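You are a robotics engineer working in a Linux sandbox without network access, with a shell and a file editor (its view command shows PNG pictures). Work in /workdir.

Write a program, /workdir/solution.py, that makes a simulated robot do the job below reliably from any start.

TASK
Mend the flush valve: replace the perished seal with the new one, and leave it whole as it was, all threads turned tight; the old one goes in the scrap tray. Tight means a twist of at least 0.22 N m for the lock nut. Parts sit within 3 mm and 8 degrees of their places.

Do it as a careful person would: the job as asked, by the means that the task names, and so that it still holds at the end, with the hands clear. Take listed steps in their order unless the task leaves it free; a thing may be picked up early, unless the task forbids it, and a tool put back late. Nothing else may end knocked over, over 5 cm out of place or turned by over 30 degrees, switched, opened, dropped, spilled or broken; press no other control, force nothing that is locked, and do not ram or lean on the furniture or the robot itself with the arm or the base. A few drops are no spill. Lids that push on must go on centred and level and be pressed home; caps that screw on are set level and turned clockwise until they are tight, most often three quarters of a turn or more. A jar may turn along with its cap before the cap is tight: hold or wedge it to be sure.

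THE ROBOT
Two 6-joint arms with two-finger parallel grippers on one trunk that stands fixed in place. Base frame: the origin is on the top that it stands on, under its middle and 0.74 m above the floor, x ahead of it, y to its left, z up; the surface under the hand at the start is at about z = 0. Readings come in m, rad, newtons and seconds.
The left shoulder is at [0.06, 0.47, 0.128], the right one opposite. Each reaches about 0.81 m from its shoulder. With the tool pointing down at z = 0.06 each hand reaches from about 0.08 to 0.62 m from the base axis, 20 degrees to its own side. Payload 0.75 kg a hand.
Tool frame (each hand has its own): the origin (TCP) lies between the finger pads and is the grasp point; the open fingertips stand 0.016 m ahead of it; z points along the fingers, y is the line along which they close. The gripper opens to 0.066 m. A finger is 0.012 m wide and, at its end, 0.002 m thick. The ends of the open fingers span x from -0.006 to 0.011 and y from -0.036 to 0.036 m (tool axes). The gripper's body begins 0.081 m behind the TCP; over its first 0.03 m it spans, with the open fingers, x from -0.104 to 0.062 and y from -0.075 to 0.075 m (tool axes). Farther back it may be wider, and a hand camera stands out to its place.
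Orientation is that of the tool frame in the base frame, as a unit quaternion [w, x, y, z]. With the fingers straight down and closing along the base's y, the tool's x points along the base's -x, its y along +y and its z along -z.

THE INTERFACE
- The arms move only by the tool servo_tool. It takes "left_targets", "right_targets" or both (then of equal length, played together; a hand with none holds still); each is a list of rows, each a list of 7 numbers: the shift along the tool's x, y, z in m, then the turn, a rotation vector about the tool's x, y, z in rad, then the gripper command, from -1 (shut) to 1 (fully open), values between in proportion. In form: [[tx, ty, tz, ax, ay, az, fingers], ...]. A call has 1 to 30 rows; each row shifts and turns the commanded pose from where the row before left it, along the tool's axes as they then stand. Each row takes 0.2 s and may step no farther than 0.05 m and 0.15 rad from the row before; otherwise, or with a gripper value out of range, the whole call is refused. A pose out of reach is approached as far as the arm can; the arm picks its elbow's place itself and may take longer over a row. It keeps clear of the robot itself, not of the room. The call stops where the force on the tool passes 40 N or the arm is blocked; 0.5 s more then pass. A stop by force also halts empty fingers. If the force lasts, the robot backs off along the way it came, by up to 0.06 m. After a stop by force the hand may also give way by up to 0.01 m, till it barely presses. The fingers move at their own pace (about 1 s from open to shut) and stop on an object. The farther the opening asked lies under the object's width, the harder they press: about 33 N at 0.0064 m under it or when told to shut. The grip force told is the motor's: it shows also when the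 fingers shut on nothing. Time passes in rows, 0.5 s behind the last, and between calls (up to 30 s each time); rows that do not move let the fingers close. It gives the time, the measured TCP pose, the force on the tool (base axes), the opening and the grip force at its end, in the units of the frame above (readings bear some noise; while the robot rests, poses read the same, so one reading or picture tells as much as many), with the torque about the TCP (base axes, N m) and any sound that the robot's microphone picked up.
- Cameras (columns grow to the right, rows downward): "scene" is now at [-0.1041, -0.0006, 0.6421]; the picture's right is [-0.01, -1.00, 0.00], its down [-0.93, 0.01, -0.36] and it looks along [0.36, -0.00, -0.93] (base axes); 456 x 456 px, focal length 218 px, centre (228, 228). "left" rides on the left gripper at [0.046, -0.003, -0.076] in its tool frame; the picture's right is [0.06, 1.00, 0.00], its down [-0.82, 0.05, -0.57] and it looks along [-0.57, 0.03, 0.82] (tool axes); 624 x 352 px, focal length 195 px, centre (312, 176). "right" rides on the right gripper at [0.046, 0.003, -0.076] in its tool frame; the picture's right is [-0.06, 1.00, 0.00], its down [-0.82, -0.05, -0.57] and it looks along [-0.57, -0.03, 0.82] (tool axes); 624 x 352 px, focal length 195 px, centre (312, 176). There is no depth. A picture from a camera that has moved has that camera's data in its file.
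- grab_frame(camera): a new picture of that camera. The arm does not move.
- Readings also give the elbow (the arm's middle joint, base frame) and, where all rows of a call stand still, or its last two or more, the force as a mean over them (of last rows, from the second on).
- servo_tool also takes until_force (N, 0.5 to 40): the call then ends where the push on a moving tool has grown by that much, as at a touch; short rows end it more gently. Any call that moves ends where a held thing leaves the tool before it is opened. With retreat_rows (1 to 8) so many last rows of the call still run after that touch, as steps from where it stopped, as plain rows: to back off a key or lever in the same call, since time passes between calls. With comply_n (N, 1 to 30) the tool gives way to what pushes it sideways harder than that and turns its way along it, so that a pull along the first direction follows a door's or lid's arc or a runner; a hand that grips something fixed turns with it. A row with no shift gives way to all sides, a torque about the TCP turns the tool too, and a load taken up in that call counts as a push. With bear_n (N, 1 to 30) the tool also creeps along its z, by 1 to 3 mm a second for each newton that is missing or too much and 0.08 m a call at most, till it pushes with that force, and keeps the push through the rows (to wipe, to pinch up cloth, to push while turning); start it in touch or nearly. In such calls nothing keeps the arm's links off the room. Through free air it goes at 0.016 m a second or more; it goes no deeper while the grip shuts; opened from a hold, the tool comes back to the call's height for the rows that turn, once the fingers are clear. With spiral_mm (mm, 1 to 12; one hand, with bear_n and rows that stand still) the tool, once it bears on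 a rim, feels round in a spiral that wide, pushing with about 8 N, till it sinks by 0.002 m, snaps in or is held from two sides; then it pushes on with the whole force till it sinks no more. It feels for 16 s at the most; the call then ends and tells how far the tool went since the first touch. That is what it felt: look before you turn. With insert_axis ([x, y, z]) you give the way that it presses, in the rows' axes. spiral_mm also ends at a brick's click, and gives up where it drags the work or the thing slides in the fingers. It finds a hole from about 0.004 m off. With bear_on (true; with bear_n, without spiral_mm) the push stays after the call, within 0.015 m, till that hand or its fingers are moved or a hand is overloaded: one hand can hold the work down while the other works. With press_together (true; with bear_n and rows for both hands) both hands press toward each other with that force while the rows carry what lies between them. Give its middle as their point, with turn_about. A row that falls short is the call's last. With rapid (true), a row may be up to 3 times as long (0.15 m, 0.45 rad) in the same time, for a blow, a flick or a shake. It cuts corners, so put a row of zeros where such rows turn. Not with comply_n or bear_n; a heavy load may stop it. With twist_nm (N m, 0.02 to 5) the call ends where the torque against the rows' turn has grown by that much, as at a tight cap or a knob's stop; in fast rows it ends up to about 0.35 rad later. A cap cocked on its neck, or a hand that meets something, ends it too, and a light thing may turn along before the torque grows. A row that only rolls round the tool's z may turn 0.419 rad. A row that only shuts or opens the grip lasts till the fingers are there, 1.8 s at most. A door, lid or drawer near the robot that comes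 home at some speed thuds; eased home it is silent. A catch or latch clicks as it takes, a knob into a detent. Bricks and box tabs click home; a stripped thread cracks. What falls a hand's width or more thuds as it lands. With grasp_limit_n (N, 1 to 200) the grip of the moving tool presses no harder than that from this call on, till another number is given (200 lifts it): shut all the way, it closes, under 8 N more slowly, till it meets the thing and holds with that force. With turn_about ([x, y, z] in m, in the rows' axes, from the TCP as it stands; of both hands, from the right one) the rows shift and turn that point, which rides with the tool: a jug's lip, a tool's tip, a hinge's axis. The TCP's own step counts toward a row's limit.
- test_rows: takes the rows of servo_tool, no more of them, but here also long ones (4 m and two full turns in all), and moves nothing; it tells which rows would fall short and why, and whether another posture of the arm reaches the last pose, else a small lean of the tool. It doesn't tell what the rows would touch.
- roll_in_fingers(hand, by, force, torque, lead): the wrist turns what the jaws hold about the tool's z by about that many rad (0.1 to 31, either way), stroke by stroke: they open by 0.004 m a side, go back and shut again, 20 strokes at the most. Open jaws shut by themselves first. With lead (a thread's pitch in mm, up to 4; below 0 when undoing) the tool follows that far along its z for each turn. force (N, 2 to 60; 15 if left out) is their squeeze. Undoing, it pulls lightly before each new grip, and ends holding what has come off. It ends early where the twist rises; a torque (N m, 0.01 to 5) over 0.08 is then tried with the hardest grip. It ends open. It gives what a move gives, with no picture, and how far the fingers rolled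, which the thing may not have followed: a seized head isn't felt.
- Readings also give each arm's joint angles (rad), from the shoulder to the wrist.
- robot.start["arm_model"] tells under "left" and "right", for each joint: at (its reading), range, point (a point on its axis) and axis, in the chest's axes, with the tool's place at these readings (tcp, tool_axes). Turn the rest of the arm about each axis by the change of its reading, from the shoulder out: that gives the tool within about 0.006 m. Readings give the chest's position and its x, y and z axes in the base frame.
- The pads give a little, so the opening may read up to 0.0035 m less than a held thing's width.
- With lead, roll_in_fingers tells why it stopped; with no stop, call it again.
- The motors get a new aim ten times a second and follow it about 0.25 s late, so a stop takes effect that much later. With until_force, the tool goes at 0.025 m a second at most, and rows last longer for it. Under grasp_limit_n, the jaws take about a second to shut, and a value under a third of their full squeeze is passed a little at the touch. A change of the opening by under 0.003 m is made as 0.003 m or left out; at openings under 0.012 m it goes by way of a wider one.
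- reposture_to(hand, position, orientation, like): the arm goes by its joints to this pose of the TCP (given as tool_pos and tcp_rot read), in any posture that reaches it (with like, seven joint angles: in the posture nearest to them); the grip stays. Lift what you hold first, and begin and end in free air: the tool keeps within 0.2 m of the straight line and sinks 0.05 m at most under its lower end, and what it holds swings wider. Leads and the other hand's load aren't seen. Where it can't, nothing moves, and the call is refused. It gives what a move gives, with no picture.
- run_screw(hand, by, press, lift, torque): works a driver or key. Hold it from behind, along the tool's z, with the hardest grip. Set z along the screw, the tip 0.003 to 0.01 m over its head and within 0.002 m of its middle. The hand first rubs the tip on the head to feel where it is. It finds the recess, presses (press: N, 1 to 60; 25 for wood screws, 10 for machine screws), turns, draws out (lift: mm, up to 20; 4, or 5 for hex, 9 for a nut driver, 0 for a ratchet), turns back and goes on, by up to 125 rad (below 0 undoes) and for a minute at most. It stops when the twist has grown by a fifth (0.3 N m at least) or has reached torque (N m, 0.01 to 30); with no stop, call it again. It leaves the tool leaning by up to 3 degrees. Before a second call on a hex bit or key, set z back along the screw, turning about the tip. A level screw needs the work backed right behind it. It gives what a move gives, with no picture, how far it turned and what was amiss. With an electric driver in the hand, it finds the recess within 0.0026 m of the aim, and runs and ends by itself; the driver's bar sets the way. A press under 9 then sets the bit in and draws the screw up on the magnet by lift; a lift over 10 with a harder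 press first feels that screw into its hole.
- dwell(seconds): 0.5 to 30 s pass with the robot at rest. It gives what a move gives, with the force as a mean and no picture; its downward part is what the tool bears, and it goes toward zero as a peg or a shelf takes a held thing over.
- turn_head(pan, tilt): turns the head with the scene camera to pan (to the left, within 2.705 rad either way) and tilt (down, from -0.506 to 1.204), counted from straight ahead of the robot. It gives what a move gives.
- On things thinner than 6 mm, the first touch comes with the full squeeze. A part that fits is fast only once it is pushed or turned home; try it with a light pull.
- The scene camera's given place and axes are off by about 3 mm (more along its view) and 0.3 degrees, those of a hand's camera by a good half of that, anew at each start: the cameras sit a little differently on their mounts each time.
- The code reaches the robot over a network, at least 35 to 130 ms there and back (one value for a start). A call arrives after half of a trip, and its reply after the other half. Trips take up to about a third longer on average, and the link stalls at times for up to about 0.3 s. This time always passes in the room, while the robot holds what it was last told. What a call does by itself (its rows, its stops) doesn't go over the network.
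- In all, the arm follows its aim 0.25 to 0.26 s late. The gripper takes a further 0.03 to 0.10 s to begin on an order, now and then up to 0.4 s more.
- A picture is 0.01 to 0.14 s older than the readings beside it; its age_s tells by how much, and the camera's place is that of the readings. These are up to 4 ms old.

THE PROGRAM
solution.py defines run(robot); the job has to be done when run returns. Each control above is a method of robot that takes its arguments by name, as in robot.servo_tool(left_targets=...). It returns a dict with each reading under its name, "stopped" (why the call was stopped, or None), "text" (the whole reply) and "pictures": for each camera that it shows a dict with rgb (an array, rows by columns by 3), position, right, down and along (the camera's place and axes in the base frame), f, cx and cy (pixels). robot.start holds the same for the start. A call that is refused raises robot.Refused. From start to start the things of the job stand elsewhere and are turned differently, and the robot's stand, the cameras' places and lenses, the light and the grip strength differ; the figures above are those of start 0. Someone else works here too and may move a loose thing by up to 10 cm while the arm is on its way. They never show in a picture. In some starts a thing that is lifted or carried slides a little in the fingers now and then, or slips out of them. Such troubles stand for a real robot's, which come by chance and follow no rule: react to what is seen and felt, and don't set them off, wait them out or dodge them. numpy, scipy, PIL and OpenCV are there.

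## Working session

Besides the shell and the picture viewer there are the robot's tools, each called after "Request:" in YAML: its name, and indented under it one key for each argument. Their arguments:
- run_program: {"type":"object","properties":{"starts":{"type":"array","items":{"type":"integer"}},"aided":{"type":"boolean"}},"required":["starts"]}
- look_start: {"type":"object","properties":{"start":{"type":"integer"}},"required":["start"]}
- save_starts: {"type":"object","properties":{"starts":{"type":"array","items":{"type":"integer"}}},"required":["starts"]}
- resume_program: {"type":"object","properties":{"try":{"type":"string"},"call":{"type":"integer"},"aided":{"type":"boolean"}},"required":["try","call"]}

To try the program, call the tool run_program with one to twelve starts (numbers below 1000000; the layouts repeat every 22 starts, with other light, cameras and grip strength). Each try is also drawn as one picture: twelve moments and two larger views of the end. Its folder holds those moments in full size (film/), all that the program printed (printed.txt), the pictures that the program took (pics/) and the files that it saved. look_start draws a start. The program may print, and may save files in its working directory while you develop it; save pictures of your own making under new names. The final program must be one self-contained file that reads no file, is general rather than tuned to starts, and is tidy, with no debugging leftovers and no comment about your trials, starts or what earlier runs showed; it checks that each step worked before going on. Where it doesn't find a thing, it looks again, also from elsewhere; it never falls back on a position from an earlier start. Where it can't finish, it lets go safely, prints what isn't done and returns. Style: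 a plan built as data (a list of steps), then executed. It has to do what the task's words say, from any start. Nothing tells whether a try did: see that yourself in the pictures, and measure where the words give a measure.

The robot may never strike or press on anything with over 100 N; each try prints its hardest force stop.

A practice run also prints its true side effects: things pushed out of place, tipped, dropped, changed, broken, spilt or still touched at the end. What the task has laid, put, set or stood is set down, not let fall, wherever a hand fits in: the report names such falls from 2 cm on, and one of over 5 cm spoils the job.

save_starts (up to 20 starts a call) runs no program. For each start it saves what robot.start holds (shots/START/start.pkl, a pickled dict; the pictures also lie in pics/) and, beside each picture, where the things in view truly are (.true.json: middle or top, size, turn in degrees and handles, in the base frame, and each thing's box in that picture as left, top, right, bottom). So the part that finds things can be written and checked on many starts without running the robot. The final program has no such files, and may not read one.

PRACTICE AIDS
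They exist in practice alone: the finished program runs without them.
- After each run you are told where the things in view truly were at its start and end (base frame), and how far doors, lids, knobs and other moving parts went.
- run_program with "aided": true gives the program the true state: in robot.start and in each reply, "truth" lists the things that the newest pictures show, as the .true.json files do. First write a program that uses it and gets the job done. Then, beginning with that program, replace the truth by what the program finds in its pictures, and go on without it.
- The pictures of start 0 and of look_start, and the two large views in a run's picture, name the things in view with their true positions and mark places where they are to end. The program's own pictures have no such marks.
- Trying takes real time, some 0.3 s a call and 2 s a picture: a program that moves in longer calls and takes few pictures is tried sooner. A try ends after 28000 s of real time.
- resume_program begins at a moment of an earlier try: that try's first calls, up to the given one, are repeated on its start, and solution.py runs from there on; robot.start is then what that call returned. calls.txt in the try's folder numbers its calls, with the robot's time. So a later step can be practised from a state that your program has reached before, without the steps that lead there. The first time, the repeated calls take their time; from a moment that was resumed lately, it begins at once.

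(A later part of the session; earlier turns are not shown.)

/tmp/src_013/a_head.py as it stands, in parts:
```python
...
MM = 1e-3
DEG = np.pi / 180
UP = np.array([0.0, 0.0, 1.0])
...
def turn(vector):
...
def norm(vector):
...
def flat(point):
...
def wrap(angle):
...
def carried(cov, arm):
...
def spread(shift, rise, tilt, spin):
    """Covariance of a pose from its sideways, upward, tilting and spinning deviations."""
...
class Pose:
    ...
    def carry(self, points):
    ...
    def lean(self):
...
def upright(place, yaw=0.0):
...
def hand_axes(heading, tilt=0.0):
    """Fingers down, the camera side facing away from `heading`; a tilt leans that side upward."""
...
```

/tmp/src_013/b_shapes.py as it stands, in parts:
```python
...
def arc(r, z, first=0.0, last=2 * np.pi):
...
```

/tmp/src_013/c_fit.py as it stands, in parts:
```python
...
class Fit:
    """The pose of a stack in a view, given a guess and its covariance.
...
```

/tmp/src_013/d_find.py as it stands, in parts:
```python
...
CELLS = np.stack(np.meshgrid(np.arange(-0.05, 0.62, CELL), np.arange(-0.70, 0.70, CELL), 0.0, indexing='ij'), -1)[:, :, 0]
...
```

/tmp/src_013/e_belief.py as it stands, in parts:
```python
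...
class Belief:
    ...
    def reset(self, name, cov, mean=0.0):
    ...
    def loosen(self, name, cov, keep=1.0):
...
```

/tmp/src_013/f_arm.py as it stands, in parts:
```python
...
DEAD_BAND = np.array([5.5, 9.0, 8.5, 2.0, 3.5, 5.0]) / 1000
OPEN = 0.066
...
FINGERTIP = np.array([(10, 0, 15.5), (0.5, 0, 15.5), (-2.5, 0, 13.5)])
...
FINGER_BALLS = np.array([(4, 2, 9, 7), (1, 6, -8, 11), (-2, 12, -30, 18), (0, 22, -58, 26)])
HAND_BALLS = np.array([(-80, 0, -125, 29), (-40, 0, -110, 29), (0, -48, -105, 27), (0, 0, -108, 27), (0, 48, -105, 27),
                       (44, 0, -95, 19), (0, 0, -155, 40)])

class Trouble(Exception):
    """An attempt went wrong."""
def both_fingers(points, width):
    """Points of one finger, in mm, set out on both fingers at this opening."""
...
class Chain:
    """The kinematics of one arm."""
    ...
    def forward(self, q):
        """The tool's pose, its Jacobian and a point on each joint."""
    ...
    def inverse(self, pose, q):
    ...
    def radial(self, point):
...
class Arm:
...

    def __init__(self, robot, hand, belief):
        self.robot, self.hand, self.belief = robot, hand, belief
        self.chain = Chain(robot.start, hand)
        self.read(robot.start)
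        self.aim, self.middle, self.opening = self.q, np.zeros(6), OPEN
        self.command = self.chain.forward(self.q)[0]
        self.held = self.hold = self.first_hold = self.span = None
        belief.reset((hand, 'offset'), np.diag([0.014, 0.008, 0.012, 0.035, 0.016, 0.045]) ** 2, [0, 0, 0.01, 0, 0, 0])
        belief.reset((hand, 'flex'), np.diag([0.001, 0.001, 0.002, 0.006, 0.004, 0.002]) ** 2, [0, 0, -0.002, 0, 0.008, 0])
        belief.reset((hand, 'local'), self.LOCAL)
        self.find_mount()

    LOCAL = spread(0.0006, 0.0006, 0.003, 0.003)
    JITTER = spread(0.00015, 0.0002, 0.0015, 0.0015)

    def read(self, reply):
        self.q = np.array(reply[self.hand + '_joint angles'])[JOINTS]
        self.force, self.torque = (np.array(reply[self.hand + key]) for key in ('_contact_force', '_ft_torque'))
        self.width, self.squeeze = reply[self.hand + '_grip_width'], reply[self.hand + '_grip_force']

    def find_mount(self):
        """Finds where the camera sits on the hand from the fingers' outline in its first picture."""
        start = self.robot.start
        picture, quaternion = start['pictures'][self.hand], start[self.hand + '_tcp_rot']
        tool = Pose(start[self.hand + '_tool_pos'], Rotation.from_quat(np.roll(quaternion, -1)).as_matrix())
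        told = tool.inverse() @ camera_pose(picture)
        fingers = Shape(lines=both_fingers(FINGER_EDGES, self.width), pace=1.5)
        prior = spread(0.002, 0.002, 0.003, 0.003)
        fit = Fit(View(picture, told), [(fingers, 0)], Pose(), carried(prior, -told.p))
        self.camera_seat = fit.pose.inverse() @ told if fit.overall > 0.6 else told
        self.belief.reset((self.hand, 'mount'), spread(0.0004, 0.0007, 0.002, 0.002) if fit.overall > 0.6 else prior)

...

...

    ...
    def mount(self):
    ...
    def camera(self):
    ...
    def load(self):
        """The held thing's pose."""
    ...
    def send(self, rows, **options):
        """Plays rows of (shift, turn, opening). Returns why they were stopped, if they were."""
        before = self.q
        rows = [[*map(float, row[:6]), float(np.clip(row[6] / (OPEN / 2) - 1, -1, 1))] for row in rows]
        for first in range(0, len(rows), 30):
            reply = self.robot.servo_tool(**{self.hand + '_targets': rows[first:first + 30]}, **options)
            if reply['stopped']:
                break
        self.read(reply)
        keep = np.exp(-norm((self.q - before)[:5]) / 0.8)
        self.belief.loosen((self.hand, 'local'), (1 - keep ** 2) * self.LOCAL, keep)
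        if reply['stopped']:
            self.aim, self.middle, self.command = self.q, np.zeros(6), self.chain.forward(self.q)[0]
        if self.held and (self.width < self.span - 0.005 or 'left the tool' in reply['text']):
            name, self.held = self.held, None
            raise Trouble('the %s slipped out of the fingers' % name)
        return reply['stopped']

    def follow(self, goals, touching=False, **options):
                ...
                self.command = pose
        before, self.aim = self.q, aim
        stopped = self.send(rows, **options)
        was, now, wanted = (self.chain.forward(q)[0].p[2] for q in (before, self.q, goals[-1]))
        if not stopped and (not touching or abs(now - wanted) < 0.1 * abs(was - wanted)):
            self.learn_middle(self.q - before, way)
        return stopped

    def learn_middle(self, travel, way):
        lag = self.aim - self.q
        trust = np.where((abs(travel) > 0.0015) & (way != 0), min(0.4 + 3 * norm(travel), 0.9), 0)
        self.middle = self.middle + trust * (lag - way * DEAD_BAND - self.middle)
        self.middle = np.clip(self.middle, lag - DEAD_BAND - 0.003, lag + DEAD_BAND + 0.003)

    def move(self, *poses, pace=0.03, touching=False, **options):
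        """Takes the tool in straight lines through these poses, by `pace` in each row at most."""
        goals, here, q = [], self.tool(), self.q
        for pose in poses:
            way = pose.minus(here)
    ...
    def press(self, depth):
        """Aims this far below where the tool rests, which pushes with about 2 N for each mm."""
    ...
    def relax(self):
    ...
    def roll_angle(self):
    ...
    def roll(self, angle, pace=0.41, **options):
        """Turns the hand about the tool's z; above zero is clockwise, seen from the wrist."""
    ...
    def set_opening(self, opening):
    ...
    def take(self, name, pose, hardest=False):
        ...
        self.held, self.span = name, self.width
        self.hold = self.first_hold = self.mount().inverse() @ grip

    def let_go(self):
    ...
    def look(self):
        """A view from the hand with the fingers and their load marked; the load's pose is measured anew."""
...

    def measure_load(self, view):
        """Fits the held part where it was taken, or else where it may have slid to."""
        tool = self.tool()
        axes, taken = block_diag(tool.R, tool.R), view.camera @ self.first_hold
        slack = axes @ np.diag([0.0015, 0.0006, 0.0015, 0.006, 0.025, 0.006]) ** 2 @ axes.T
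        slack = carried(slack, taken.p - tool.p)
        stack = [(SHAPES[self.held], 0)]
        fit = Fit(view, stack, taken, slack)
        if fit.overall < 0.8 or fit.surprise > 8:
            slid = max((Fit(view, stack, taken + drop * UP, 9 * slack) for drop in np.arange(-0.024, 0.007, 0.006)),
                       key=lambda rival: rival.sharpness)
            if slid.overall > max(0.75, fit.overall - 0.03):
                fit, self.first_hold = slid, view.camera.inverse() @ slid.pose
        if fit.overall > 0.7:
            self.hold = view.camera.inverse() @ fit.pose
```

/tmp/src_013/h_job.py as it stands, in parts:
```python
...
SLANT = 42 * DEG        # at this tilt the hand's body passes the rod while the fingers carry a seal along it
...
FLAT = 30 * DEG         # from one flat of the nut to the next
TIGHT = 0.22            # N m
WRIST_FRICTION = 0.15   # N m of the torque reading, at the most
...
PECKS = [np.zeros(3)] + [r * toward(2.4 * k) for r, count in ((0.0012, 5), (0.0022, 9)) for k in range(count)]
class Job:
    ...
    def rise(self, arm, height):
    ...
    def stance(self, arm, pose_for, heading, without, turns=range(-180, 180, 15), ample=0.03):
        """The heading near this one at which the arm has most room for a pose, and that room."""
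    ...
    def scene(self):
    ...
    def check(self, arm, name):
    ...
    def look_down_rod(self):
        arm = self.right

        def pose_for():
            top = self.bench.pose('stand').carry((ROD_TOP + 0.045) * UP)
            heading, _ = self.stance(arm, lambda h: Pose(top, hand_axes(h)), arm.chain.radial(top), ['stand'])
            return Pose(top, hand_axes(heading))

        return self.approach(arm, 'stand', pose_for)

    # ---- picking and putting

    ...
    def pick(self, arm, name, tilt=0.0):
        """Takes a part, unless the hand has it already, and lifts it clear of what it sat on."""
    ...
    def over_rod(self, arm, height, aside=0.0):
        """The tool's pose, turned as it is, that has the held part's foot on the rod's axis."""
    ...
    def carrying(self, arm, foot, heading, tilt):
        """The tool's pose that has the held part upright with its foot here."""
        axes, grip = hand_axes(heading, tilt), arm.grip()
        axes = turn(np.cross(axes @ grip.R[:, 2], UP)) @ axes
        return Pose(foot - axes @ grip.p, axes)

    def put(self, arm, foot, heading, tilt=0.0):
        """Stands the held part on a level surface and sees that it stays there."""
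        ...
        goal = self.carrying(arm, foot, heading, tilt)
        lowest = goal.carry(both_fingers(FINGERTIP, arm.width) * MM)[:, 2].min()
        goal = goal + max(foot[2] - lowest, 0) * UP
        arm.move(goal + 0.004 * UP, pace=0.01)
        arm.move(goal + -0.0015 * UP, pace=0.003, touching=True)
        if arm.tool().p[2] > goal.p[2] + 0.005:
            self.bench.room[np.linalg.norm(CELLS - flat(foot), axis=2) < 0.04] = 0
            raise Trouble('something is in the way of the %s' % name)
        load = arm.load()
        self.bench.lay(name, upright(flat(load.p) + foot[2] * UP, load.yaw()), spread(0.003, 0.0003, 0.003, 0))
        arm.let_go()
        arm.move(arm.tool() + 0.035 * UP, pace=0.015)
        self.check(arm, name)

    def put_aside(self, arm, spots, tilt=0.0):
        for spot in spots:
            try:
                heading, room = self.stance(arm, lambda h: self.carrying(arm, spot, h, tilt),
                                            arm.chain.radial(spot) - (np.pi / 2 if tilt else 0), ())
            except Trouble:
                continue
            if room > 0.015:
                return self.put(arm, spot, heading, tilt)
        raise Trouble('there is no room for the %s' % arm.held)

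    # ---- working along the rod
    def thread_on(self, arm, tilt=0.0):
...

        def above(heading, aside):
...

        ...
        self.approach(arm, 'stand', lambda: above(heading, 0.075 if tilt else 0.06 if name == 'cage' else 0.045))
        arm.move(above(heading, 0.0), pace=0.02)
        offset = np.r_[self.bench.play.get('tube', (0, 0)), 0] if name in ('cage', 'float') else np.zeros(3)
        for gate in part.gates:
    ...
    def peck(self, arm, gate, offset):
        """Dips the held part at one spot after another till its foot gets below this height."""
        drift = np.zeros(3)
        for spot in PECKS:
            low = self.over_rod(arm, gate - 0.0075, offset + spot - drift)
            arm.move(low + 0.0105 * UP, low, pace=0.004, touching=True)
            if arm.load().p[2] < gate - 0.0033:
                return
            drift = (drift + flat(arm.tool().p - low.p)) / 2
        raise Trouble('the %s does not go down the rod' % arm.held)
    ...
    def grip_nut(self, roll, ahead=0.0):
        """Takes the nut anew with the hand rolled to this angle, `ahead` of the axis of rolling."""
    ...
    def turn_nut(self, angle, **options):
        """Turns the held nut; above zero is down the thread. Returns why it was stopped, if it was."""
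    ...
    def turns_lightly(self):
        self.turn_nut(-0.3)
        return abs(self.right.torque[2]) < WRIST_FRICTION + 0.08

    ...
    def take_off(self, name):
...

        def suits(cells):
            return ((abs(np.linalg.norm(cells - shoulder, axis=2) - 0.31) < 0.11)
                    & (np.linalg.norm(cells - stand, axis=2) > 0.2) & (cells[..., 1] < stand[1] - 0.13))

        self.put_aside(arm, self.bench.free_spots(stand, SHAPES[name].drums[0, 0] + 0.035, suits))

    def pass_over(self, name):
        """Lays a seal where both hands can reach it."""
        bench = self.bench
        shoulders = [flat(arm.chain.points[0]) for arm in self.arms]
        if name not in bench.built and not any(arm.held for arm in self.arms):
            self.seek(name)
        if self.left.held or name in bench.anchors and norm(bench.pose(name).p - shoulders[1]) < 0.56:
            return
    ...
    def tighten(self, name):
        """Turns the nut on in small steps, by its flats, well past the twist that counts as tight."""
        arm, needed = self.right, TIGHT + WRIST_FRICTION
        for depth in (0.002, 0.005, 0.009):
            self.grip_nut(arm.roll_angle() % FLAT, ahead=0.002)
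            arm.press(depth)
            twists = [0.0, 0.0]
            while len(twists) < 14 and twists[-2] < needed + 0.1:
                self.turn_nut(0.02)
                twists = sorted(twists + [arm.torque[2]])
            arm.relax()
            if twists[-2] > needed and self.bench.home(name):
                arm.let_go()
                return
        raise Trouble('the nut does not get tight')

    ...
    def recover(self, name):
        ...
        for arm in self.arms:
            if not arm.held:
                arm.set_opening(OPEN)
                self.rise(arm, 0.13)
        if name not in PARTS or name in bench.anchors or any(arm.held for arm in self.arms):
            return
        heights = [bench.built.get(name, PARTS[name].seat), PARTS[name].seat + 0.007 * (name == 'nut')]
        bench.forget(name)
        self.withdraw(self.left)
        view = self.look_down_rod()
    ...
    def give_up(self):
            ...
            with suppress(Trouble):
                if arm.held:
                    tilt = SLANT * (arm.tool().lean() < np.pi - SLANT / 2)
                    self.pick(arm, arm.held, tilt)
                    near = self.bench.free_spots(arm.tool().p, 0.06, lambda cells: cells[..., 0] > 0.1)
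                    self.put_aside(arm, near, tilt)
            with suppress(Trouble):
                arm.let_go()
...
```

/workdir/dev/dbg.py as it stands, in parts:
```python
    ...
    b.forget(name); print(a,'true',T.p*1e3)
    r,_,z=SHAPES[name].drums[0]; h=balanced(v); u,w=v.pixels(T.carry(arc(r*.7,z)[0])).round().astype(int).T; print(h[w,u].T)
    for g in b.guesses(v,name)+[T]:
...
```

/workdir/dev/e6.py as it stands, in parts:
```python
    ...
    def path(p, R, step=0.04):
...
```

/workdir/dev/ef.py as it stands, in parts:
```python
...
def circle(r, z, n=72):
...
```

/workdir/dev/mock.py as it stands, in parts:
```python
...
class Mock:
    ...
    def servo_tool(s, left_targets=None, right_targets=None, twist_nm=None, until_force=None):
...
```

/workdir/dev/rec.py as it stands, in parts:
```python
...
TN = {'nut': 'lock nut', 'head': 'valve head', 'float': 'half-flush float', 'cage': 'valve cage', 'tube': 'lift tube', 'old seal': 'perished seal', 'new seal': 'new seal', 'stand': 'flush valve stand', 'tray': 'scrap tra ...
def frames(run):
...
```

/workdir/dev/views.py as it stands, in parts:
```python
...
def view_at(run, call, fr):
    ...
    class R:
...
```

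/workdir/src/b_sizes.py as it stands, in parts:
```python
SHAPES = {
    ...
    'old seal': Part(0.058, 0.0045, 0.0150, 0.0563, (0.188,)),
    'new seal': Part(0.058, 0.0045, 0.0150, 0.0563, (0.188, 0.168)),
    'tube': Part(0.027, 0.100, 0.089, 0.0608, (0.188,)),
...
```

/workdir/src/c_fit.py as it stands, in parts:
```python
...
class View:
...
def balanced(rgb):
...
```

```bash
cd /workdir; cat > /tmp/ed.py <<'E'
def sub(path, old, new, count=1):
    s = open(path).read(); assert s.count(old) >= 1, (path, old); assert count != 1 or s.count(old) == 1, (path, old, s.count(old)); open(path, 'w').write(s.replace(old, new))
E
cat > /tmp/e1.py <<'E'
exec(open('/tmp/ed.py').read())
A, J, S = 'src/f_arm.py', 'src/h_job.py', 'src/b_sizes.py'
sub(S, "(0.188, 0.168)", "(0.188, 0.167)")
sub(A, """HAND_BALLS = np.array([(-80, 0, -125, 29), (-40, 0, -110, 29), (0, -48, -105, 27), (0, 0, -108, 27), (0, 48, -105, 27),
                       (44, 0, -95, 19), (0, 0, -155, 40)])""", """HAND_BALLS = np.array([(-80, 0, -125, 29), (-40, 0, -110, 29), (0, -48, -105, 27), (0, 0, -108, 27),
                       (0, 48, -105, 27), (44, 0, -95, 19), (0, 0, -155, 40)])""")
sub(A, """    def __init__(self, robot, hand, belief):
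        self.robot, self.hand, self.belief = robot, hand, belief
        self.chain = Chain(robot.start, hand)
        self.read(robot.start)
        self.aim, self.middle, self.opening = self.q, np.zeros(6), OPEN
        self.command = self.chain.forward(self.q)[0]
        self.held = self.hold = self.first_hold = self.span = None
        belief.reset((hand, 'offset'), np.diag([0.014, 0.008, 0.012, 0.035, 0.016, 0.045]) ** 2, [0, 0, 0.01, 0, 0, 0])
        belief.reset((hand, 'flex'), np.diag([0.001, 0.001, 0.002, 0.006, 0.004, 0.002]) ** 2, [0, 0, -0.002, 0, 0.008, 0])
        belief.reset((hand, 'local'), self.LOCAL)
        self.find_mount()

    LOCAL = spread(0.0006, 0.0006, 0.003, 0.003)
    JITTER = spread(0.00015, 0.0002, 0.0015, 0.0015)
""", """    LOCAL = spread(0.0006, 0.0006, 0.003, 0.003)
    JITTER = spread(0.00015, 0.0002, 0.0015, 0.0015)

    def __init__(self, robot, hand, belief):
        self.robot, self.hand, self.belief = robot, hand, belief
        self.chain, self.opening = Chain(robot.start, hand), OPEN
        self.read(robot.start)
        self.start_afresh()
        self.held = self.span = self.hold = self.usual_hold = self.first_hold = None
        belief.reset((hand, 'offset'), np.diag([14, 8, 12, 35, 16, 45]) ** 2 / 1e6, [0, 0, 0.01, 0, 0, 0])
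        belief.reset((hand, 'flex'), np.diag([1, 1, 2, 6, 4, 2]) ** 2 / 1e6, [0, 0, -0.002, 0, 0.008, 0])
        belief.reset((hand, 'local'), self.LOCAL)
        self.find_mount()

    def start_afresh(self):
        \"\"\"Counts further rows from where the arm rests, for when its aim isn't known.\"\"\"
        self.aim, self.command = self.q, self.chain.forward(self.q)[0]
        self.middle, self.fresh = np.zeros(6), True
""")
sub(A, """        self.width, self.squeeze = reply[self.hand + '_grip_width'], reply[self.hand + '_grip_force']
""", """        self.width, self.squeeze = reply[self.hand + '_grip_width'], reply[self.hand + '_grip_force']

    def twist(self):
        \"\"\"The torque against a clockwise roll, friction of the wrist included.\"\"\"
        return -self.torque @ self.chain.forward(self.q)[0].R[:, 2]
""")
sub(A, """        before = self.q
        rows = [[*map(float, row[:6]), float(np.clip(row[6] / (OPEN / 2) - 1, -1, 1))] for row in rows]
        for first in range(0, len(rows), 30):
            reply = self.robot.servo_tool(**{self.hand + '_targets': rows[first:first + 30]}, **options)
            if reply['stopped']:
                break
        self.read(reply)
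        keep = np.exp(-norm((self.q - before)[:5]) / 0.8)
        self.belief.loosen((self.hand, 'local'), (1 - keep ** 2) * self.LOCAL, keep)
        if reply['stopped']:
            self.aim, self.middle, self.command = self.q, np.zeros(6), self.chain.forward(self.q)[0]
""", """        before = self.q
        rows = [[*map(float, row[:6]), float(np.clip(row[6] / (OPEN / 2) - 1, -1, 1))] for row in rows]
        for first in range(0, len(rows), 30):
            try:
                reply = self.robot.servo_tool(**{self.hand + '_targets': rows[first:first + 30]}, **options)
            except self.robot.Refused as refusal:
                self.start_afresh()
                raise Trouble('a move was refused (%s)' % refusal) from refusal
            self.read(reply)
            if reply['stopped']:
                break
        keep = np.exp(-norm((self.q - before)[:5]) / 0.8)
        self.belief.loosen((self.hand, 'local'), (1 - keep ** 2) * self.LOCAL, keep)
        if reply['stopped'] or abs(self.aim - self.middle - self.q)[:5].max() > 0.08:
            self.start_afresh()
""")
sub(A, """        before, self.aim = self.q, aim
        stopped = self.send(rows, **options)
        was, now, wanted = (self.chain.forward(q)[0].p[2] for q in (before, self.q, goals[-1]))
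        if not stopped and (not touching or abs(now - wanted) < 0.1 * abs(was - wanted)):
            self.learn_middle(self.q - before, way)
        return stopped

    def learn_middle(self, travel, way):
        lag = self.aim - self.q
        trust = np.where((abs(travel) > 0.0015) & (way != 0), min(0.4 + 3 * norm(travel), 0.9), 0)
        self.middle = self.middle + trust * (lag - way * DEAD_BAND - self.middle)
        self.middle = np.clip(self.middle, lag - DEAD_BAND - 0.003, lag + DEAD_BAND + 0.003)
""", """        before, self.aim = self.q, aim
        stopped = self.send(rows, **options)
        was, now, wanted = (self.chain.forward(q)[0].p[2] for q in (before, self.q, goals[-1]))
        arrived = abs(now - wanted) < 0.1 * abs(was - wanted)
        unloaded = self.fresh and abs(now - was) > 0.015 and abs(self.force[2]) < 6.5
        if self.aim is aim and (not touching or arrived or unloaded):
            self.learn_middle(self.q - before, way)
        return stopped

    def learn_middle(self, travel, way):
        lag = self.aim - self.q
        trust = 0.9 if self.fresh else min(0.4 + 3 * norm(travel), 0.9)
        moved = (abs(travel) > 0.0015) & (way != 0)
        self.middle = self.middle + trust * moved * (lag - way * DEAD_BAND - self.middle)
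        self.middle = np.clip(self.middle, lag - DEAD_BAND - 0.003, lag + DEAD_BAND + 0.003)
        self.fresh = self.fresh and not moved[1:3].all()
""")
sub(A, "        self.hold = self.first_hold = self.mount().inverse() @ grip\n", """        self.hold = self.usual_hold = self.first_hold = self.mount().inverse() @ grip

    def askew(self):
        \"\"\"Whether the held part has slid or swung in the fingers by more than can be made up for.\"\"\"
        change = self.first_hold.inverse() @ self.hold
        return norm(change.p) > 0.008 or change.lean() > 8 * DEG
""")
s = open(A).read(); i = s.index("    def measure_load")
open(A, 'w').write(s[:i] + '''    def measure_load(self, view):
        """Fits the held part where it usually is, or else where it may have slid or swung to."""
        tool, usual = self.tool(), view.camera @ self.usual_hold
        stack = [(SHAPES[self.held], 0)]

        def slack(*deviations):
            axes = block_diag(tool.R, tool.R)
            return carried(axes @ np.diag(deviations) ** 2 @ axes.T, usual.p - tool.p)

        fit = Fit(view, stack, usual, slack(0.0015, 0.0006, 0.0015, 0.006, 0.025, 0.006))
        if fit.overall < 0.8 or fit.surprise > 8:
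            loose = slack(0.0045, 0.0018, 0.0045, 0.018, 0.075, 0.018)
            rivals = [Fit(view, stack, usual + drop * UP, loose) for drop in np.arange(-0.024, 0.007, 0.006)]
            rivals.append(wide_fit(view, stack, usual, slack(0.003, 0.001, 0.003, 0.01, 0.25, 0.01)))
            rival = max(rivals, key=lambda each: each.sharpness)
            if rival.overall > max(0.75, fit.overall - 0.03):
                fit, self.usual_hold = rival, view.camera.inverse() @ rival.pose
        if fit.overall > 0.7:
            self.hold = view.camera.inverse() @ fit.pose
''')

sub(J, """        \"\"\"The tool's pose that has the held part upright with its foot here.\"\"\"
        axes, grip = hand_axes(heading, tilt), arm.grip()
        axes = turn(np.cross(axes @ grip.R[:, 2], UP)) @ axes
""", """        \"\"\"The tool's pose that has the held part's foot here, and rights the part by up to 5 degrees.\"\"\"
        axes, grip = hand_axes(heading, tilt), arm.grip()
        righting = np.cross(axes @ grip.R[:, 2], UP)
        axes = turn(righting / max(norm(righting) / (5 * DEG), 1)) @ axes
""")
sub(J, """        if arm.tool().p[2] > goal.p[2] + 0.005:
            self.bench.room[np.linalg.norm(CELLS - flat(foot), axis=2) < 0.04] = 0
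""", """        if arm.tool().p[2] > goal.p[2] + 0.010:
            self.bench.room[distances(foot) < 0.04] = 0
""")
sub(J, """        lowest = goal.carry(both_fingers(FINGERTIP, arm.width) * MM)[:, 2].min()
""", """        rim = arm.grip().carry(arc(SHAPES[name].drums[0, 0], 0.0)[0])
        lowest = goal.carry(np.vstack([rim, both_fingers(FINGERTIP, arm.width) * MM]))[:, 2].min()
""")
sub(J, """    def put_aside(self, arm, spots, tilt=0.0):
        for spot in spots:
""", """    def put_aside(self, arm, cost, room):
        \"\"\"Puts the held part on the bare spot of least cost where there is room for the hand.\"\"\"
        tilt = self.tilt_of(arm)
        for spot in self.bench.free_spots(cost, room):
""")
sub(J, """                heading, room = self.stance(arm, lambda h: self.carrying(arm, spot, h, tilt),
                                            arm.chain.radial(spot) - (np.pi / 2 if tilt else 0), ())
            except Trouble:
                continue
            if room > 0.015:
                return self.put(arm, spot, heading, tilt)
        raise Trouble('there is no room for the %s' % arm.held)
""", """                heading, spare = self.stance(arm, lambda h: self.carrying(arm, spot, h, tilt),
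                                             arm.chain.radial(spot) - (np.pi / 2 if tilt else 0), ())
            except Trouble:
                continue
            if spare > 0.015:
                self.put(arm, spot, heading, tilt)
                return
        raise Trouble('there is no room for the %s' % arm.held)

    def park(self, arm):
        \"\"\"Puts the held part down on the arm's side of the stand, well within its reach.\"\"\"
        self.pick(arm, arm.held, self.tilt_of(arm))
        stand, shoulder = self.bench.pose('stand').p, SHOULDERS[arm.hand]
        awkward = np.maximum(abs(distances(shoulder) - 0.335) - 0.095, 0)
        aside = (CELLS[..., 1] - stand[1]) * np.sign(shoulder[1])
        suits = (awkward < 0.06) & (distances(stand) > 0.2) & (aside > 0.13)
        self.put_aside(arm, np.where(suits, distances(stand) + 2 * awkward, np.inf), SHAPES[arm.held].drums[0, 0] + 0.035)

    @staticmethod
    def tilt_of(arm):
        return SLANT * (arm.tool().lean() < np.pi - SLANT / 2)
""")
sub(J, """        arm.move(above(heading, 0.0), pace=0.02)
""", """        if arm.askew():
            raise Trouble('the %s has shifted in the fingers' % name)
        arm.move(above(heading, 0.0), pace=0.02)
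""")
sub(J, """        drift = np.zeros(3)
        for spot in PECKS:
            low = self.over_rod(arm, gate - 0.0075, offset + spot - drift)
            arm.move(low + 0.0105 * UP, low, pace=0.004, touching=True)
            if arm.load().p[2] < gate - 0.0033:
                return
""", """        drift, dip = np.zeros(3), 0.006 if arm.held == 'new seal' else 0.0075
        for spot in PECKS:
            low = self.over_rod(arm, gate - dip, offset + spot - drift)
            arm.move(low + (dip + 0.003) * UP, low, pace=0.004, touching=True)
            if arm.load().p[2] < gate - 0.45 * dip:
                return
""")
sub(J, """        arm.let_go()
        arm.roll(roll - arm.roll_angle())
""", """        if arm.held:
            arm.relax()
            arm.let_go()
        arm.roll(roll - arm.roll_angle())
""")
sub(J, "return abs(self.right.torque[2]) < WRIST_FRICTION + 0.08", "return abs(self.right.twist()) < WRIST_FRICTION + 0.08")
sub(J, """        arm = self.right
        self.pick(arm, name)
        stand, shoulder = self.bench.pose('stand').p, flat(arm.chain.points[0])

        def suits(cells):
            return ((abs(np.linalg.norm(cells - shoulder, axis=2) - 0.31) < 0.11)
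                    & (np.linalg.norm(cells - stand, axis=2) > 0.2) & (cells[..., 1] < stand[1] - 0.13))

        self.put_aside(arm, self.bench.free_spots(stand, SHAPES[name].drums[0, 0] + 0.035, suits))
""", """        self.pick(self.right, name)
        self.park(self.right)
""")
sub(J, """        shoulders = [flat(arm.chain.points[0]) for arm in self.arms]
""", "")
sub(J, "norm(bench.pose(name).p - shoulders[1]) < 0.56", "norm(bench.pose(name).p - SHOULDERS['left']) < 0.56")
sub(J, """
        def suits(cells):
            right, left = (np.linalg.norm(cells - shoulder, axis=2) for shoulder in shoulders)
            return (right < 0.66) & (left < 0.555) & (room >= 0.06)

        room = elbow_room(self.scene())
        self.put_aside(self.right, bench.free_spots((0.3, 0.0), 0.06, suits), SLANT)
""", """        suits = ((distances(SHOULDERS['right']) < 0.66) & (distances(SHOULDERS['left']) < 0.555)
                 & (elbow_room(self.scene()) >= 0.06))
        self.put_aside(self.right, np.where(suits, distances((0.3, 0.0)), np.inf), 0.06)
""")
sub(J, """        arm, needed = self.right, TIGHT + WRIST_FRICTION
        for depth in (0.002, 0.005, 0.009):
            self.grip_nut(arm.roll_angle() % FLAT, ahead=0.002)
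            arm.press(depth)
            twists = [0.0, 0.0]
            while len(twists) < 14 and twists[-2] < needed + 0.1:
                self.turn_nut(0.02)
                twists = sorted(twists + [arm.torque[2]])
            arm.relax()
            if twists[-2] > needed and self.bench.home(name):
                arm.let_go()
                return
""", """        arm, bench, needed, depth = self.right, self.bench, TIGHT + WRIST_FRICTION, 0.002
        for _ in range(4):
            self.grip_nut(arm.roll_angle() % FLAT, ahead=0.002)
            yaw = bench.pose('stand').yaw()
            arm.press(depth)
            twists = [0.0, 0.0]
            while len(twists) < 14 and twists[-2] < needed + 0.1:
                self.turn_nut(0.02)
                twists = sorted(twists + [arm.twist()])
            arm.relax()
            arm.let_go()
            if twists[-2] > needed and bench.home(name):
                return
            self.check(arm, 'stand')
            if wrap(yaw - bench.pose('stand').yaw()) > 0.08:
                depth += 0.004
""")
sub(J, """            if not arm.held:
                arm.set_opening(OPEN)
                self.rise(arm, 0.13)
""", """            if not arm.held:
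                arm.set_opening(OPEN)
                self.rise(arm, 0.13)
                continue
            arm.look()
            if arm.askew():
                self.park(arm)
""")
sub(J, """                    tilt = SLANT * (arm.tool().lean() < np.pi - SLANT / 2)
                    self.pick(arm, arm.held, tilt)
                    near = self.bench.free_spots(arm.tool().p, 0.06, lambda cells: cells[..., 0] > 0.1)
                    self.put_aside(arm, near, tilt)
""", """                    self.park(arm)
""")
sub('dev/dbg.py', "balanced(v)", "v.hsv")
E
python3 /tmp/e1.py && export OMP_NUM_THREADS=1 OPENBLAS_NUM_THREADS=1 && (python3 dev/mock.py 0,3 | grep "RESULT\|MOCK\|While\|Not done\|Error\|File\|The valve" & python3 dev/mock.py 5,12 | grep "RESULT\|MOCK\|While\|Not done\|Error\|File\|The valve"; wait)
```

```text
While trying to put on the cage: the cage does not go down the rod.
The valve has its new seal and its nut is tight; the old seal is in the scrap tray.
RESULT 0 hard 18 t 568 mast 20@3 table 20@8 things 10@6 cage yaw -0 old seal [-0.8 -0.9  3. ]
The valve has its new seal and its nut is tight; the old seal is in the scrap tray.
RESULT 3 hard 7 t 508 mast 38@3 table 20@8 things 10@6 cage yaw -0 old seal [-1.   0.9  3. ]
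The valve has its new seal and its nut is tight; the old seal is in the scrap tray.
RESULT 5 hard 14 t 526 mast 20@3 table 20@8 things 11@11 cage yaw 1 old seal [-1.7  0.2  3. ]
The valve has its new seal and its nut is tight; the old seal is in the scrap tray.
RESULT 12 hard 17 t 520 mast 34@14 table 21@8 things 10@6 cage yaw -120 old seal [-0.2 -1.1  3. ]
```

```bash
cd /workdir; cat > /tmp/e2.py <<'E'
exec(open('/tmp/ed.py').read())
A, J, S = 'src/f_arm.py', 'src/h_job.py', 'src/b_sizes.py'
sub(A, "if self.aim is aim and (", "if not stopped and (")
sub(A, """        if reply['stopped'] or abs(self.aim - self.middle - self.q)[:5].max() > 0.08:
""", """        if reply['stopped'] or 'out of reach' in reply['text'] or abs(self.aim - self.middle - self.q)[:5].max() > 0.08:
""")
E
python3 /tmp/e2.py; export OMP_NUM_THREADS=1 OPENBLAS_NUM_THREADS=1; grep -n "search head\|sight head" runs/013_start14/printed.txt runs/013_start16/printed.txt | cut -c1-200
```

```text
runs/013_start14/printed.txt:95:[94 -1s]   sight head True ov0.83 sh0.41 su1 n101 moved [ 0.5  0.4 -0.3] [ 259.  -283.8   -0. ] y27 t0.1 T(254 -285 0 y121 t0)
runs/013_start14/printed.txt:314:[303 -1s]   sight head False ov0.63 sh0.24 su0 n101 moved [0. 0. 0.] [ 258.8 -283.    -0. ] y27 t0.1 T(254 -285 0 y121 t0)
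runs/013_start14/printed.txt:315:[303 -1s]   search head True [ 258.6 -283.2    0. ] y1 t0.0 T(254 -285 0 y121 t0)
runs/013_start14/printed.txt:317:[305 -1s]   sight head False ov0.62 sh0.26 su0 n101 moved [0. 0. 0.] [ 258.6 -283.2    0. ] y1 t0.0 T(254 -285 0 y121 t0)
runs/013_start14/printed.txt:318:[305 -1s]   search head False  T(254 -285 0 y121 t0)
runs/013_start14/printed.txt:320:[308 -1s]   search head True [ 252.6 -284.1    0. ] y0 t0.0 T(254 -285 0 y121 t0)
runs/013_start14/printed.txt:322:[311 -1s]   sight head True ov0.65 sh0.26 su1 n101 moved [ 6.1  0.9 -0.2] [ 258.6 -283.3   -0. ] y0 t0.0 T(254 -285 0 y121 t0)
runs/013_start14/printed.txt:324:[313 -1s]   sight head True ov0.66 sh0.25 su0 n101 moved [-0.1  0.2  0. ] [ 258.5 -283.2   -0. ] y0 t0.0 T(254 -285 0 y121 t0)
runs/013_start14/printed.txt:326:[315 -1s]   sight head True ov0.83 sh0.36 su7 n101 moved [-0.5 -0.7 -0.3] [ 258.4 -283.5   -0. ] y0 t0.1 T(254 -285 0 y121 t0)
runs/013_start16/printed.txt:110:[115 -1s]   sight head True ov0.78 sh0.37 su3 n101 moved [-0.5 -0.8 -1.1] [ 253.6 -280.5   -0.2] y27 t0.1 T(258 -283 0 y116 t0)
runs/013_start16/printed.txt:338:[331 -1s]   sight head False ov0.62 sh0.26 su1 n101 moved [0. 0. 0.] [ 254.9 -279.8   -0.2] y27 t0.1 T(258 -283 0 y116 t0)
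runs/013_start16/printed.txt:339:[331 -1s]   search head False  T(258 -283 0 y116 t0)
runs/013_start16/printed.txt:341:[334 -1s]   search head True [ 255.  -282.1    0. ] y-0 t0.0 T(258 -283 0 y116 t0)
runs/013_start16/printed.txt:343:[337 -1s]   sight head True ov0.72 sh0.35 su2 n101 moved [ 1.   2.7 -0.5] [ 256.  -279.4   -0. ] y0 t0.0 T(258 -283 0 y116 t0)
runs/013_start16/printed.txt:345:[339 -1s]   sight head True ov0.79 sh0.37 su3 n102 moved [ 0.2  0.6 -0.1] [ 256.2 -279.1   -0. ] y1 t0.1 T(258 -283 0 y116 t0)
runs/013_start16/printed.txt:347:[341 -1s]   sight head True ov0.89 sh0.40 su6 n101 moved [-0.6 -0.4 -0.2] [ 256.  -279.2   -0.1] y0 t0.1 T(258 -283 0 y116 t0)
```

```bash
cd /workdir; export OMP_NUM_THREADS=1 OPENBLAS_NUM_THREADS=1; cat > dev/show.py <<'E'
# show.py RUN:CALL:NAME ... -> /tmp/show.png with the outline fitted from the believed pose
import sys; args=sys.argv[1:]; sys.argv=['x']
exec(open('/workdir/dev/views.py').read())
tiles=[]
for a in args:
    run,c,name=a.split(':'); c=int(c); fr=frames(run)[c]; job,arm,v=view_at(run,c,fr); b=job.bench; t=fr['truth'].get(TN[name]); T=true_pose(t)
    b.built.pop(name,None)
    g=b.pose(name) if name in b.anchors and norm(b.pose(name).p-T.p)<.02 else T
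    f=wide_fit(v,b.stack(name),g,spread(0.005, 0.002, 0.015, 12 * DEG)); print(a,f.pose.p*1e3,'ov %.2f sh %.2f su %.1f'%(f.overall,f.sharpness,f.surprise))
    im=cv2.imread(fr['file']); c0=v.pixels(f.pose.carry(np.array([0,0,.01]))).round().astype(int); R=int(max(20,1.6*SHAPES[name].drums[0,0]*v.f/v.depth(f.pose.p))); K=400/(2*R)
    M=np.array([[K,0,-(c0[0]-R)*K],[0,K,-(c0[1]-R)*K]]); raw=cv2.warpAffine(im,M,(400,400),flags=cv2.INTER_CUBIC); ov=raw.copy()
    o,miss,st,found,_=f.debug
    for uv,ok in zip(o.uv,found): cv2.circle(ov,tuple((M@np.r_[uv,1]).round().astype(int)),2,(255,255,255) if ok else (0,0,255),-1)
    tiles.append(np.vstack([raw,ov]))
cv2.imwrite('/tmp/show.png',np.hstack(tiles))
E
python3 dev/show.py 013_start14:303:head 013_start14:311:head 013_start16:331:head 013_start16:337:head; python3 dev/dbg.py 013_start14:303:head 013_start16:331:head
```

```text
013_start14:303:head [ 258.62 -283.12   -0.29] ov 0.75 sh 0.37 su 2.2
013_start14:311:head [ 258.63 -283.16   -0.13] ov 0.82 sh 0.44 su 1.3
013_start16:331:head [ 255.98 -279.06   -1.45] ov 0.79 sh 0.39 su 1.4
013_start16:337:head [ 256.1  -279.16   -1.48] ov 0.76 sh 0.36 su 2.5
013_start14:303:head true [ 254. -285.    0.]
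[[125.15 124.4  125.22 124.56 124.48 125.21 125.98 125.21 126.51 126.46 124.81 125.84 125.01 126.55 126.4  126.4  125.68 125.62 126.4  126.36 126.36 126.36 125.56 125.62 125.56 125.64 125.64 125.57 124.73 125.57 124.73
  125.44 124.93 124.17 124.46 124.52 123.83 124.53 123.64 124.48 124.47 125.29 125.07 124.93 124.86 124.93 124.   125.8  125.   125.14]
 [  0.48   0.49   0.49   0.5    0.49   0.5    0.52   0.52   0.52   0.51   0.51   0.51   0.53   0.53   0.53   0.53   0.53   0.52   0.53   0.52   0.52   0.52   0.51   0.51   0.51   0.5    0.5    0.49   0.48   0.49   0.48
    0.48   0.48   0.47   0.48   0.47   0.48   0.48   0.48   0.49   0.48   0.49   0.48   0.48   0.48   0.48   0.48   0.49   0.48   0.49]
 [  0.99   0.98   0.98   0.97   0.97   0.98   0.98   0.98   1.     1.01   1.02   0.99   1.     0.99   1.01   1.01   1.01   1.01   1.01   1.01   1.01   1.01   1.02   1.01   1.02   1.01   1.01   1.02   1.03   1.02   1.03
    1.03   1.01   1.     0.97   0.97   0.95   0.97   0.97   0.97   0.97   0.97   0.99   1.01   1.01   1.01   1.02   1.     1.     0.99]]
   [ 258. -284.    0.] -> [ 258.55 -283.12   -0.04] ov 0.70 sh 0.35 su 2.7 True
   [ 254. -285.    0.] -> [ 258.55 -283.11   -0.1 ] ov 0.74 sh 0.37 su 2.9 True
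013_start16:331:head true [ 258. -283.    0.]
[[126.06 126.81 125.43 126.03 127.33 125.96 125.26 126.01 128.01 125.27 127.06 126.04 126.59 125.92 127.25 127.23 126.78 125.37 125.99 125.34 126.7  126.65 126.01 125.44 126.86 125.4  125.51 126.96 126.32 126.18 125.48
  126.85 124.61 124.73 125.44 124.66 123.92 125.52 124.06 124.06 124.75 124.81 125.41 126.08 126.9  124.88 126.81 126.13 125.58 126.73]
 [  0.46   0.47   0.47   0.47   0.48   0.47   0.48   0.49   0.49   0.49   0.5    0.49   0.5    0.5    0.5    0.49   0.48   0.48   0.48   0.47   0.48   0.48   0.48   0.46   0.47   0.46   0.45   0.45   0.44   0.43   0.42
    0.41   0.4    0.4    0.39   0.4    0.4    0.41   0.42   0.42   0.43   0.44   0.45   0.46   0.46   0.45   0.46   0.46   0.45   0.47]
 [  1.01   0.98   0.99   1.     0.99   1.01   1.     0.98   0.98   0.99   1.     0.98   0.98   0.98   0.98   0.99   0.98   0.98   0.99   1.     0.99   0.99   0.99   0.99   0.98   0.99   0.99   0.99   0.99   1.02   1.02
    1.05   1.06   1.05   1.07   1.05   1.05   1.03   1.02   1.01   1.01   1.     1.01   1.     0.99   0.98   0.99   1.     0.98   1.  ]]
   [ 254. -280.    0.] -> [ 256.03 -279.04   -1.47] ov 0.63 sh 0.24 su 0.3 True
   [ 258. -283.    0.] -> [ 256.05 -278.95   -1.6 ] ov 0.62 sh 0.24 su 0.6 True
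```

View /tmp/show.png

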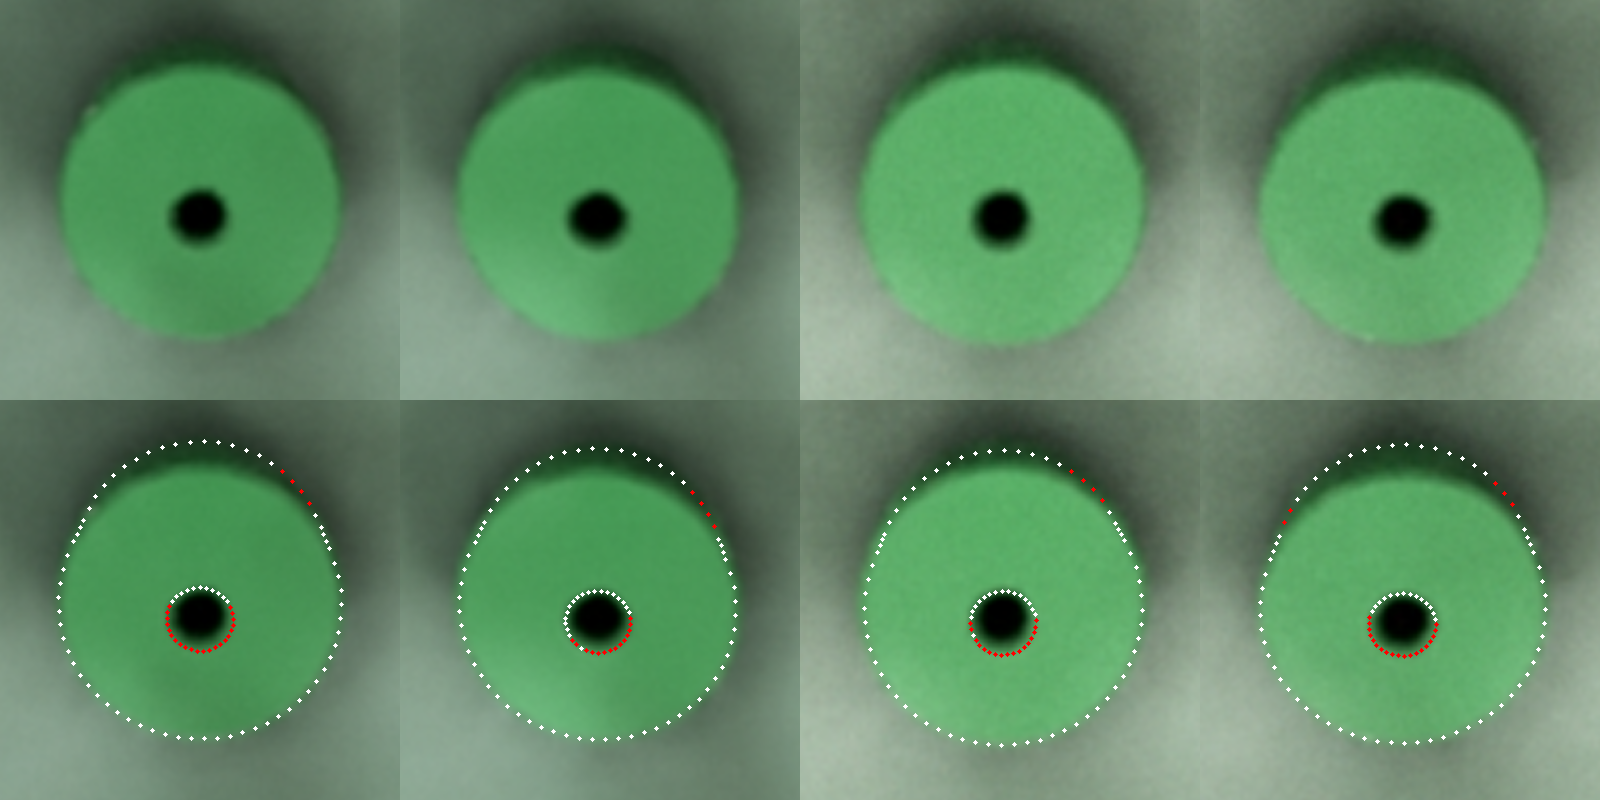

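```bash
cd /workdir; export OMP_NUM_THREADS=1 OPENBLAS_NUM_THREADS=1; cat > /tmp/t.py <<'E'
import re,glob,collections,numpy as np
D=collections.defaultdict(list)
for f in glob.glob('/workdir/runs/01[23]*/printed.txt'):
    for l in open(f):
        m=re.search(r'(sight|load|gauge) (old seal|new seal|\w+) (True |False )?ov([\d.]+) sh([\d.]+)',l)
        if m: D[m[1],m[2]].append((float(m[4]),float(m[5])))
for k in sorted(D):
    a=np.array(D[k]); print(k,len(a),'ov',np.percentile(a[:,0],[0,2,10,50]).round(2),'sh',np.percentile(a[:,1],[0,2,10,50]).round(2))
E
python3 /tmp/t.py
cat > dev/tune.py <<'E'
import sys,re; args=sys.argv[1:]; sys.argv=['x']
exec(open('/workdir/dev/views.py').read())
name=args[0]; V=[]
for d in sorted(glob.glob('/workdir/runs/013*')):
    run=os.path.basename(d); F=frames(run)
    for m in re.finditer(r'\[(\d+) -1s\]   sight %s \w+ .*?moved \[.*?\] \[(.*?)\]'%name,open(d+'/printed.txt').read()):
        c=int(m[1]); job,arm,v=view_at(run,c,F[c]); g=upright(np.array(m[2].split(),float)*MM)
        V.append((v,Fit(v,[(SHAPES[name],0)],g,spread(.004,.002,.015,.2)).pose))
for e in args[1:]:
    S=eval(e); R=[]
    for v,g in V:
        f=Fit(v,[(S,0)],g,spread(.002,.001,.01,.2)); R.append((f.overall,f.sharpness,norm(f.delta[:2])*1e3,f.delta[2]*1e3))
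    R=np.array(R); print(e,len(R),'ov',np.percentile(R[:,0],[0,2,10,50]),'sh',np.percentile(R[:,1],[0,10,50]),'dxy',R[:,2].mean().round(2),'dz',R[:,3].mean().round(2))
E
python3 dev/tune.py head "SHAPES['head']" "Shape([(23,0,18.9)],[(5.0,19.7)])" "Shape([(23,0,18.9)],[(4.7,19.4)])" "Shape([(23,0,18.9)],[(4.5,19.0)])" "Shape([(23,0,18.9)],[(4.7,20)])" "Shape([(23,0,18.9)],[(4.7,19.4),(22.3,19.6)])" "Shape([(23,18.8,18.9)],[(4.7,19.4)])"
```

```text
('gauge', 'cage') 15 ov [0.7  0.7  0.73 0.91] sh [0.46 0.47 0.5  0.68]
('gauge', 'float') 14 ov [0.74 0.74 0.75 0.89] sh [0.46 0.47 0.49 0.62]
('gauge', 'head') 14 ov [0.91 0.92 0.93 0.98] sh [0.5  0.51 0.57 0.68]
('gauge', 'new seal') 14 ov [0.64 0.64 0.66 0.86] sh [0.57 0.57 0.59 0.74]
('gauge', 'nut') 284 ov [0.83 0.86 0.89 0.95] sh [0.36 0.42 0.47 0.55]
('gauge', 'tube') 14 ov [0.81 0.82 0.86 0.92] sh [0.43 0.44 0.47 0.5 ]
('load', 'cage') 77 ov [0.62 0.63 0.73 0.92] sh [0.34 0.42 0.48 0.62]
('load', 'float') 77 ov [0.73 0.77 0.85 1.  ] sh [0.46 0.48 0.53 0.62]
('load', 'head') 82 ov [0.84 0.89 0.9  0.95] sh [0.33 0.34 0.4  0.53]
('load', 'new seal') 121 ov [0.53 0.56 0.69 0.99] sh [0.41 0.49 0.58 0.93]
('load', 'nut') 89 ov [0.83 0.85 0.88 0.98] sh [0.45 0.47 0.51 0.62]
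('load', 'old seal') 143 ov [0.52 0.54 0.62 0.97] sh [0.22 0.31 0.38 0.62]
('load', 'tube') 84 ov [0.86 0.87 0.89 0.94] sh [0.49 0.51 0.56 0.67]
('sight', 'cage') 59 ov [0.83 0.84 0.85 0.9 ] sh [0.59 0.61 0.65 0.75]
('sight', 'float') 59 ov [0.98 0.98 0.98 1.  ] sh [0.55 0.56 0.59 0.68]
('sight', 'head') 62 ov [0.62 0.62 0.72 0.86] sh [0.24 0.25 0.35 0.44]
('sight', 'new seal') 51 ov [0.2  0.73 0.79 0.88] sh [0.17 0.62 0.7  0.8 ]
('sight', 'nut') 59 ov [0.98 0.98 0.99 1.  ] sh [0.37 0.39 0.44 0.51]
('sight', 'old seal') 77 ov [0.14 0.39 0.71 1.  ] sh [0.1  0.16 0.27 0.57]
('sight', 'stand') 965 ov [0.   0.72 0.89 0.95] sh [0.   0.45 0.52 0.65]
('sight', 'tray') 16 ov [0.98 0.98 0.99 1.  ] sh [0.66 0.73 0.92 0.98]
('sight', 'tube') 59 ov [0.   0.84 0.9  0.93] sh [0.   0.53 0.58 0.68]
SHAPES['head'] 48 ov [0.6  0.61 0.67 0.87] sh [0.23 0.3  0.42] dxy 0.06 dz -0.01
Shape([(23,0,18.9)],[(5.0,19.7)]) 48 ov [0.66 0.75 0.8  0.91] sh [0.26 0.37 0.5 ] dxy 0.1 dz -0.2
Shape([(23,0,18.9)],[(4.7,19.4)]) 48 ov [0.84 0.84 0.9  0.97] sh [0.38 0.47 0.57] dxy 0.1 dz -0.5
Shape([(23,0,18.9)],[(4.5,19.0)]) 48 ov [0.89 0.9  0.93 0.97] sh [0.46 0.51 0.58] dxy 0.08 dz -0.37
Shape([(23,0,18.9)],[(4.7,20)]) 48 ov [0.78 0.83 0.85 0.97] sh [0.37 0.4  0.57] dxy 0.12 dz -0.61
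Shape([(23,0,18.9)],[(4.7,19.4),(22.3,19.6)]) 48 ov [0.84 0.85 0.88 0.96] sh [0.36 0.42 0.53] dxy 0.19 dz -0.03
Shape([(23,18.8,18.9)],[(4.7,19.4)]) 48 ov [0.75 0.76 0.89 0.97] sh [0.39 0.47 0.62] dxy 0.15 dz -0.56
```

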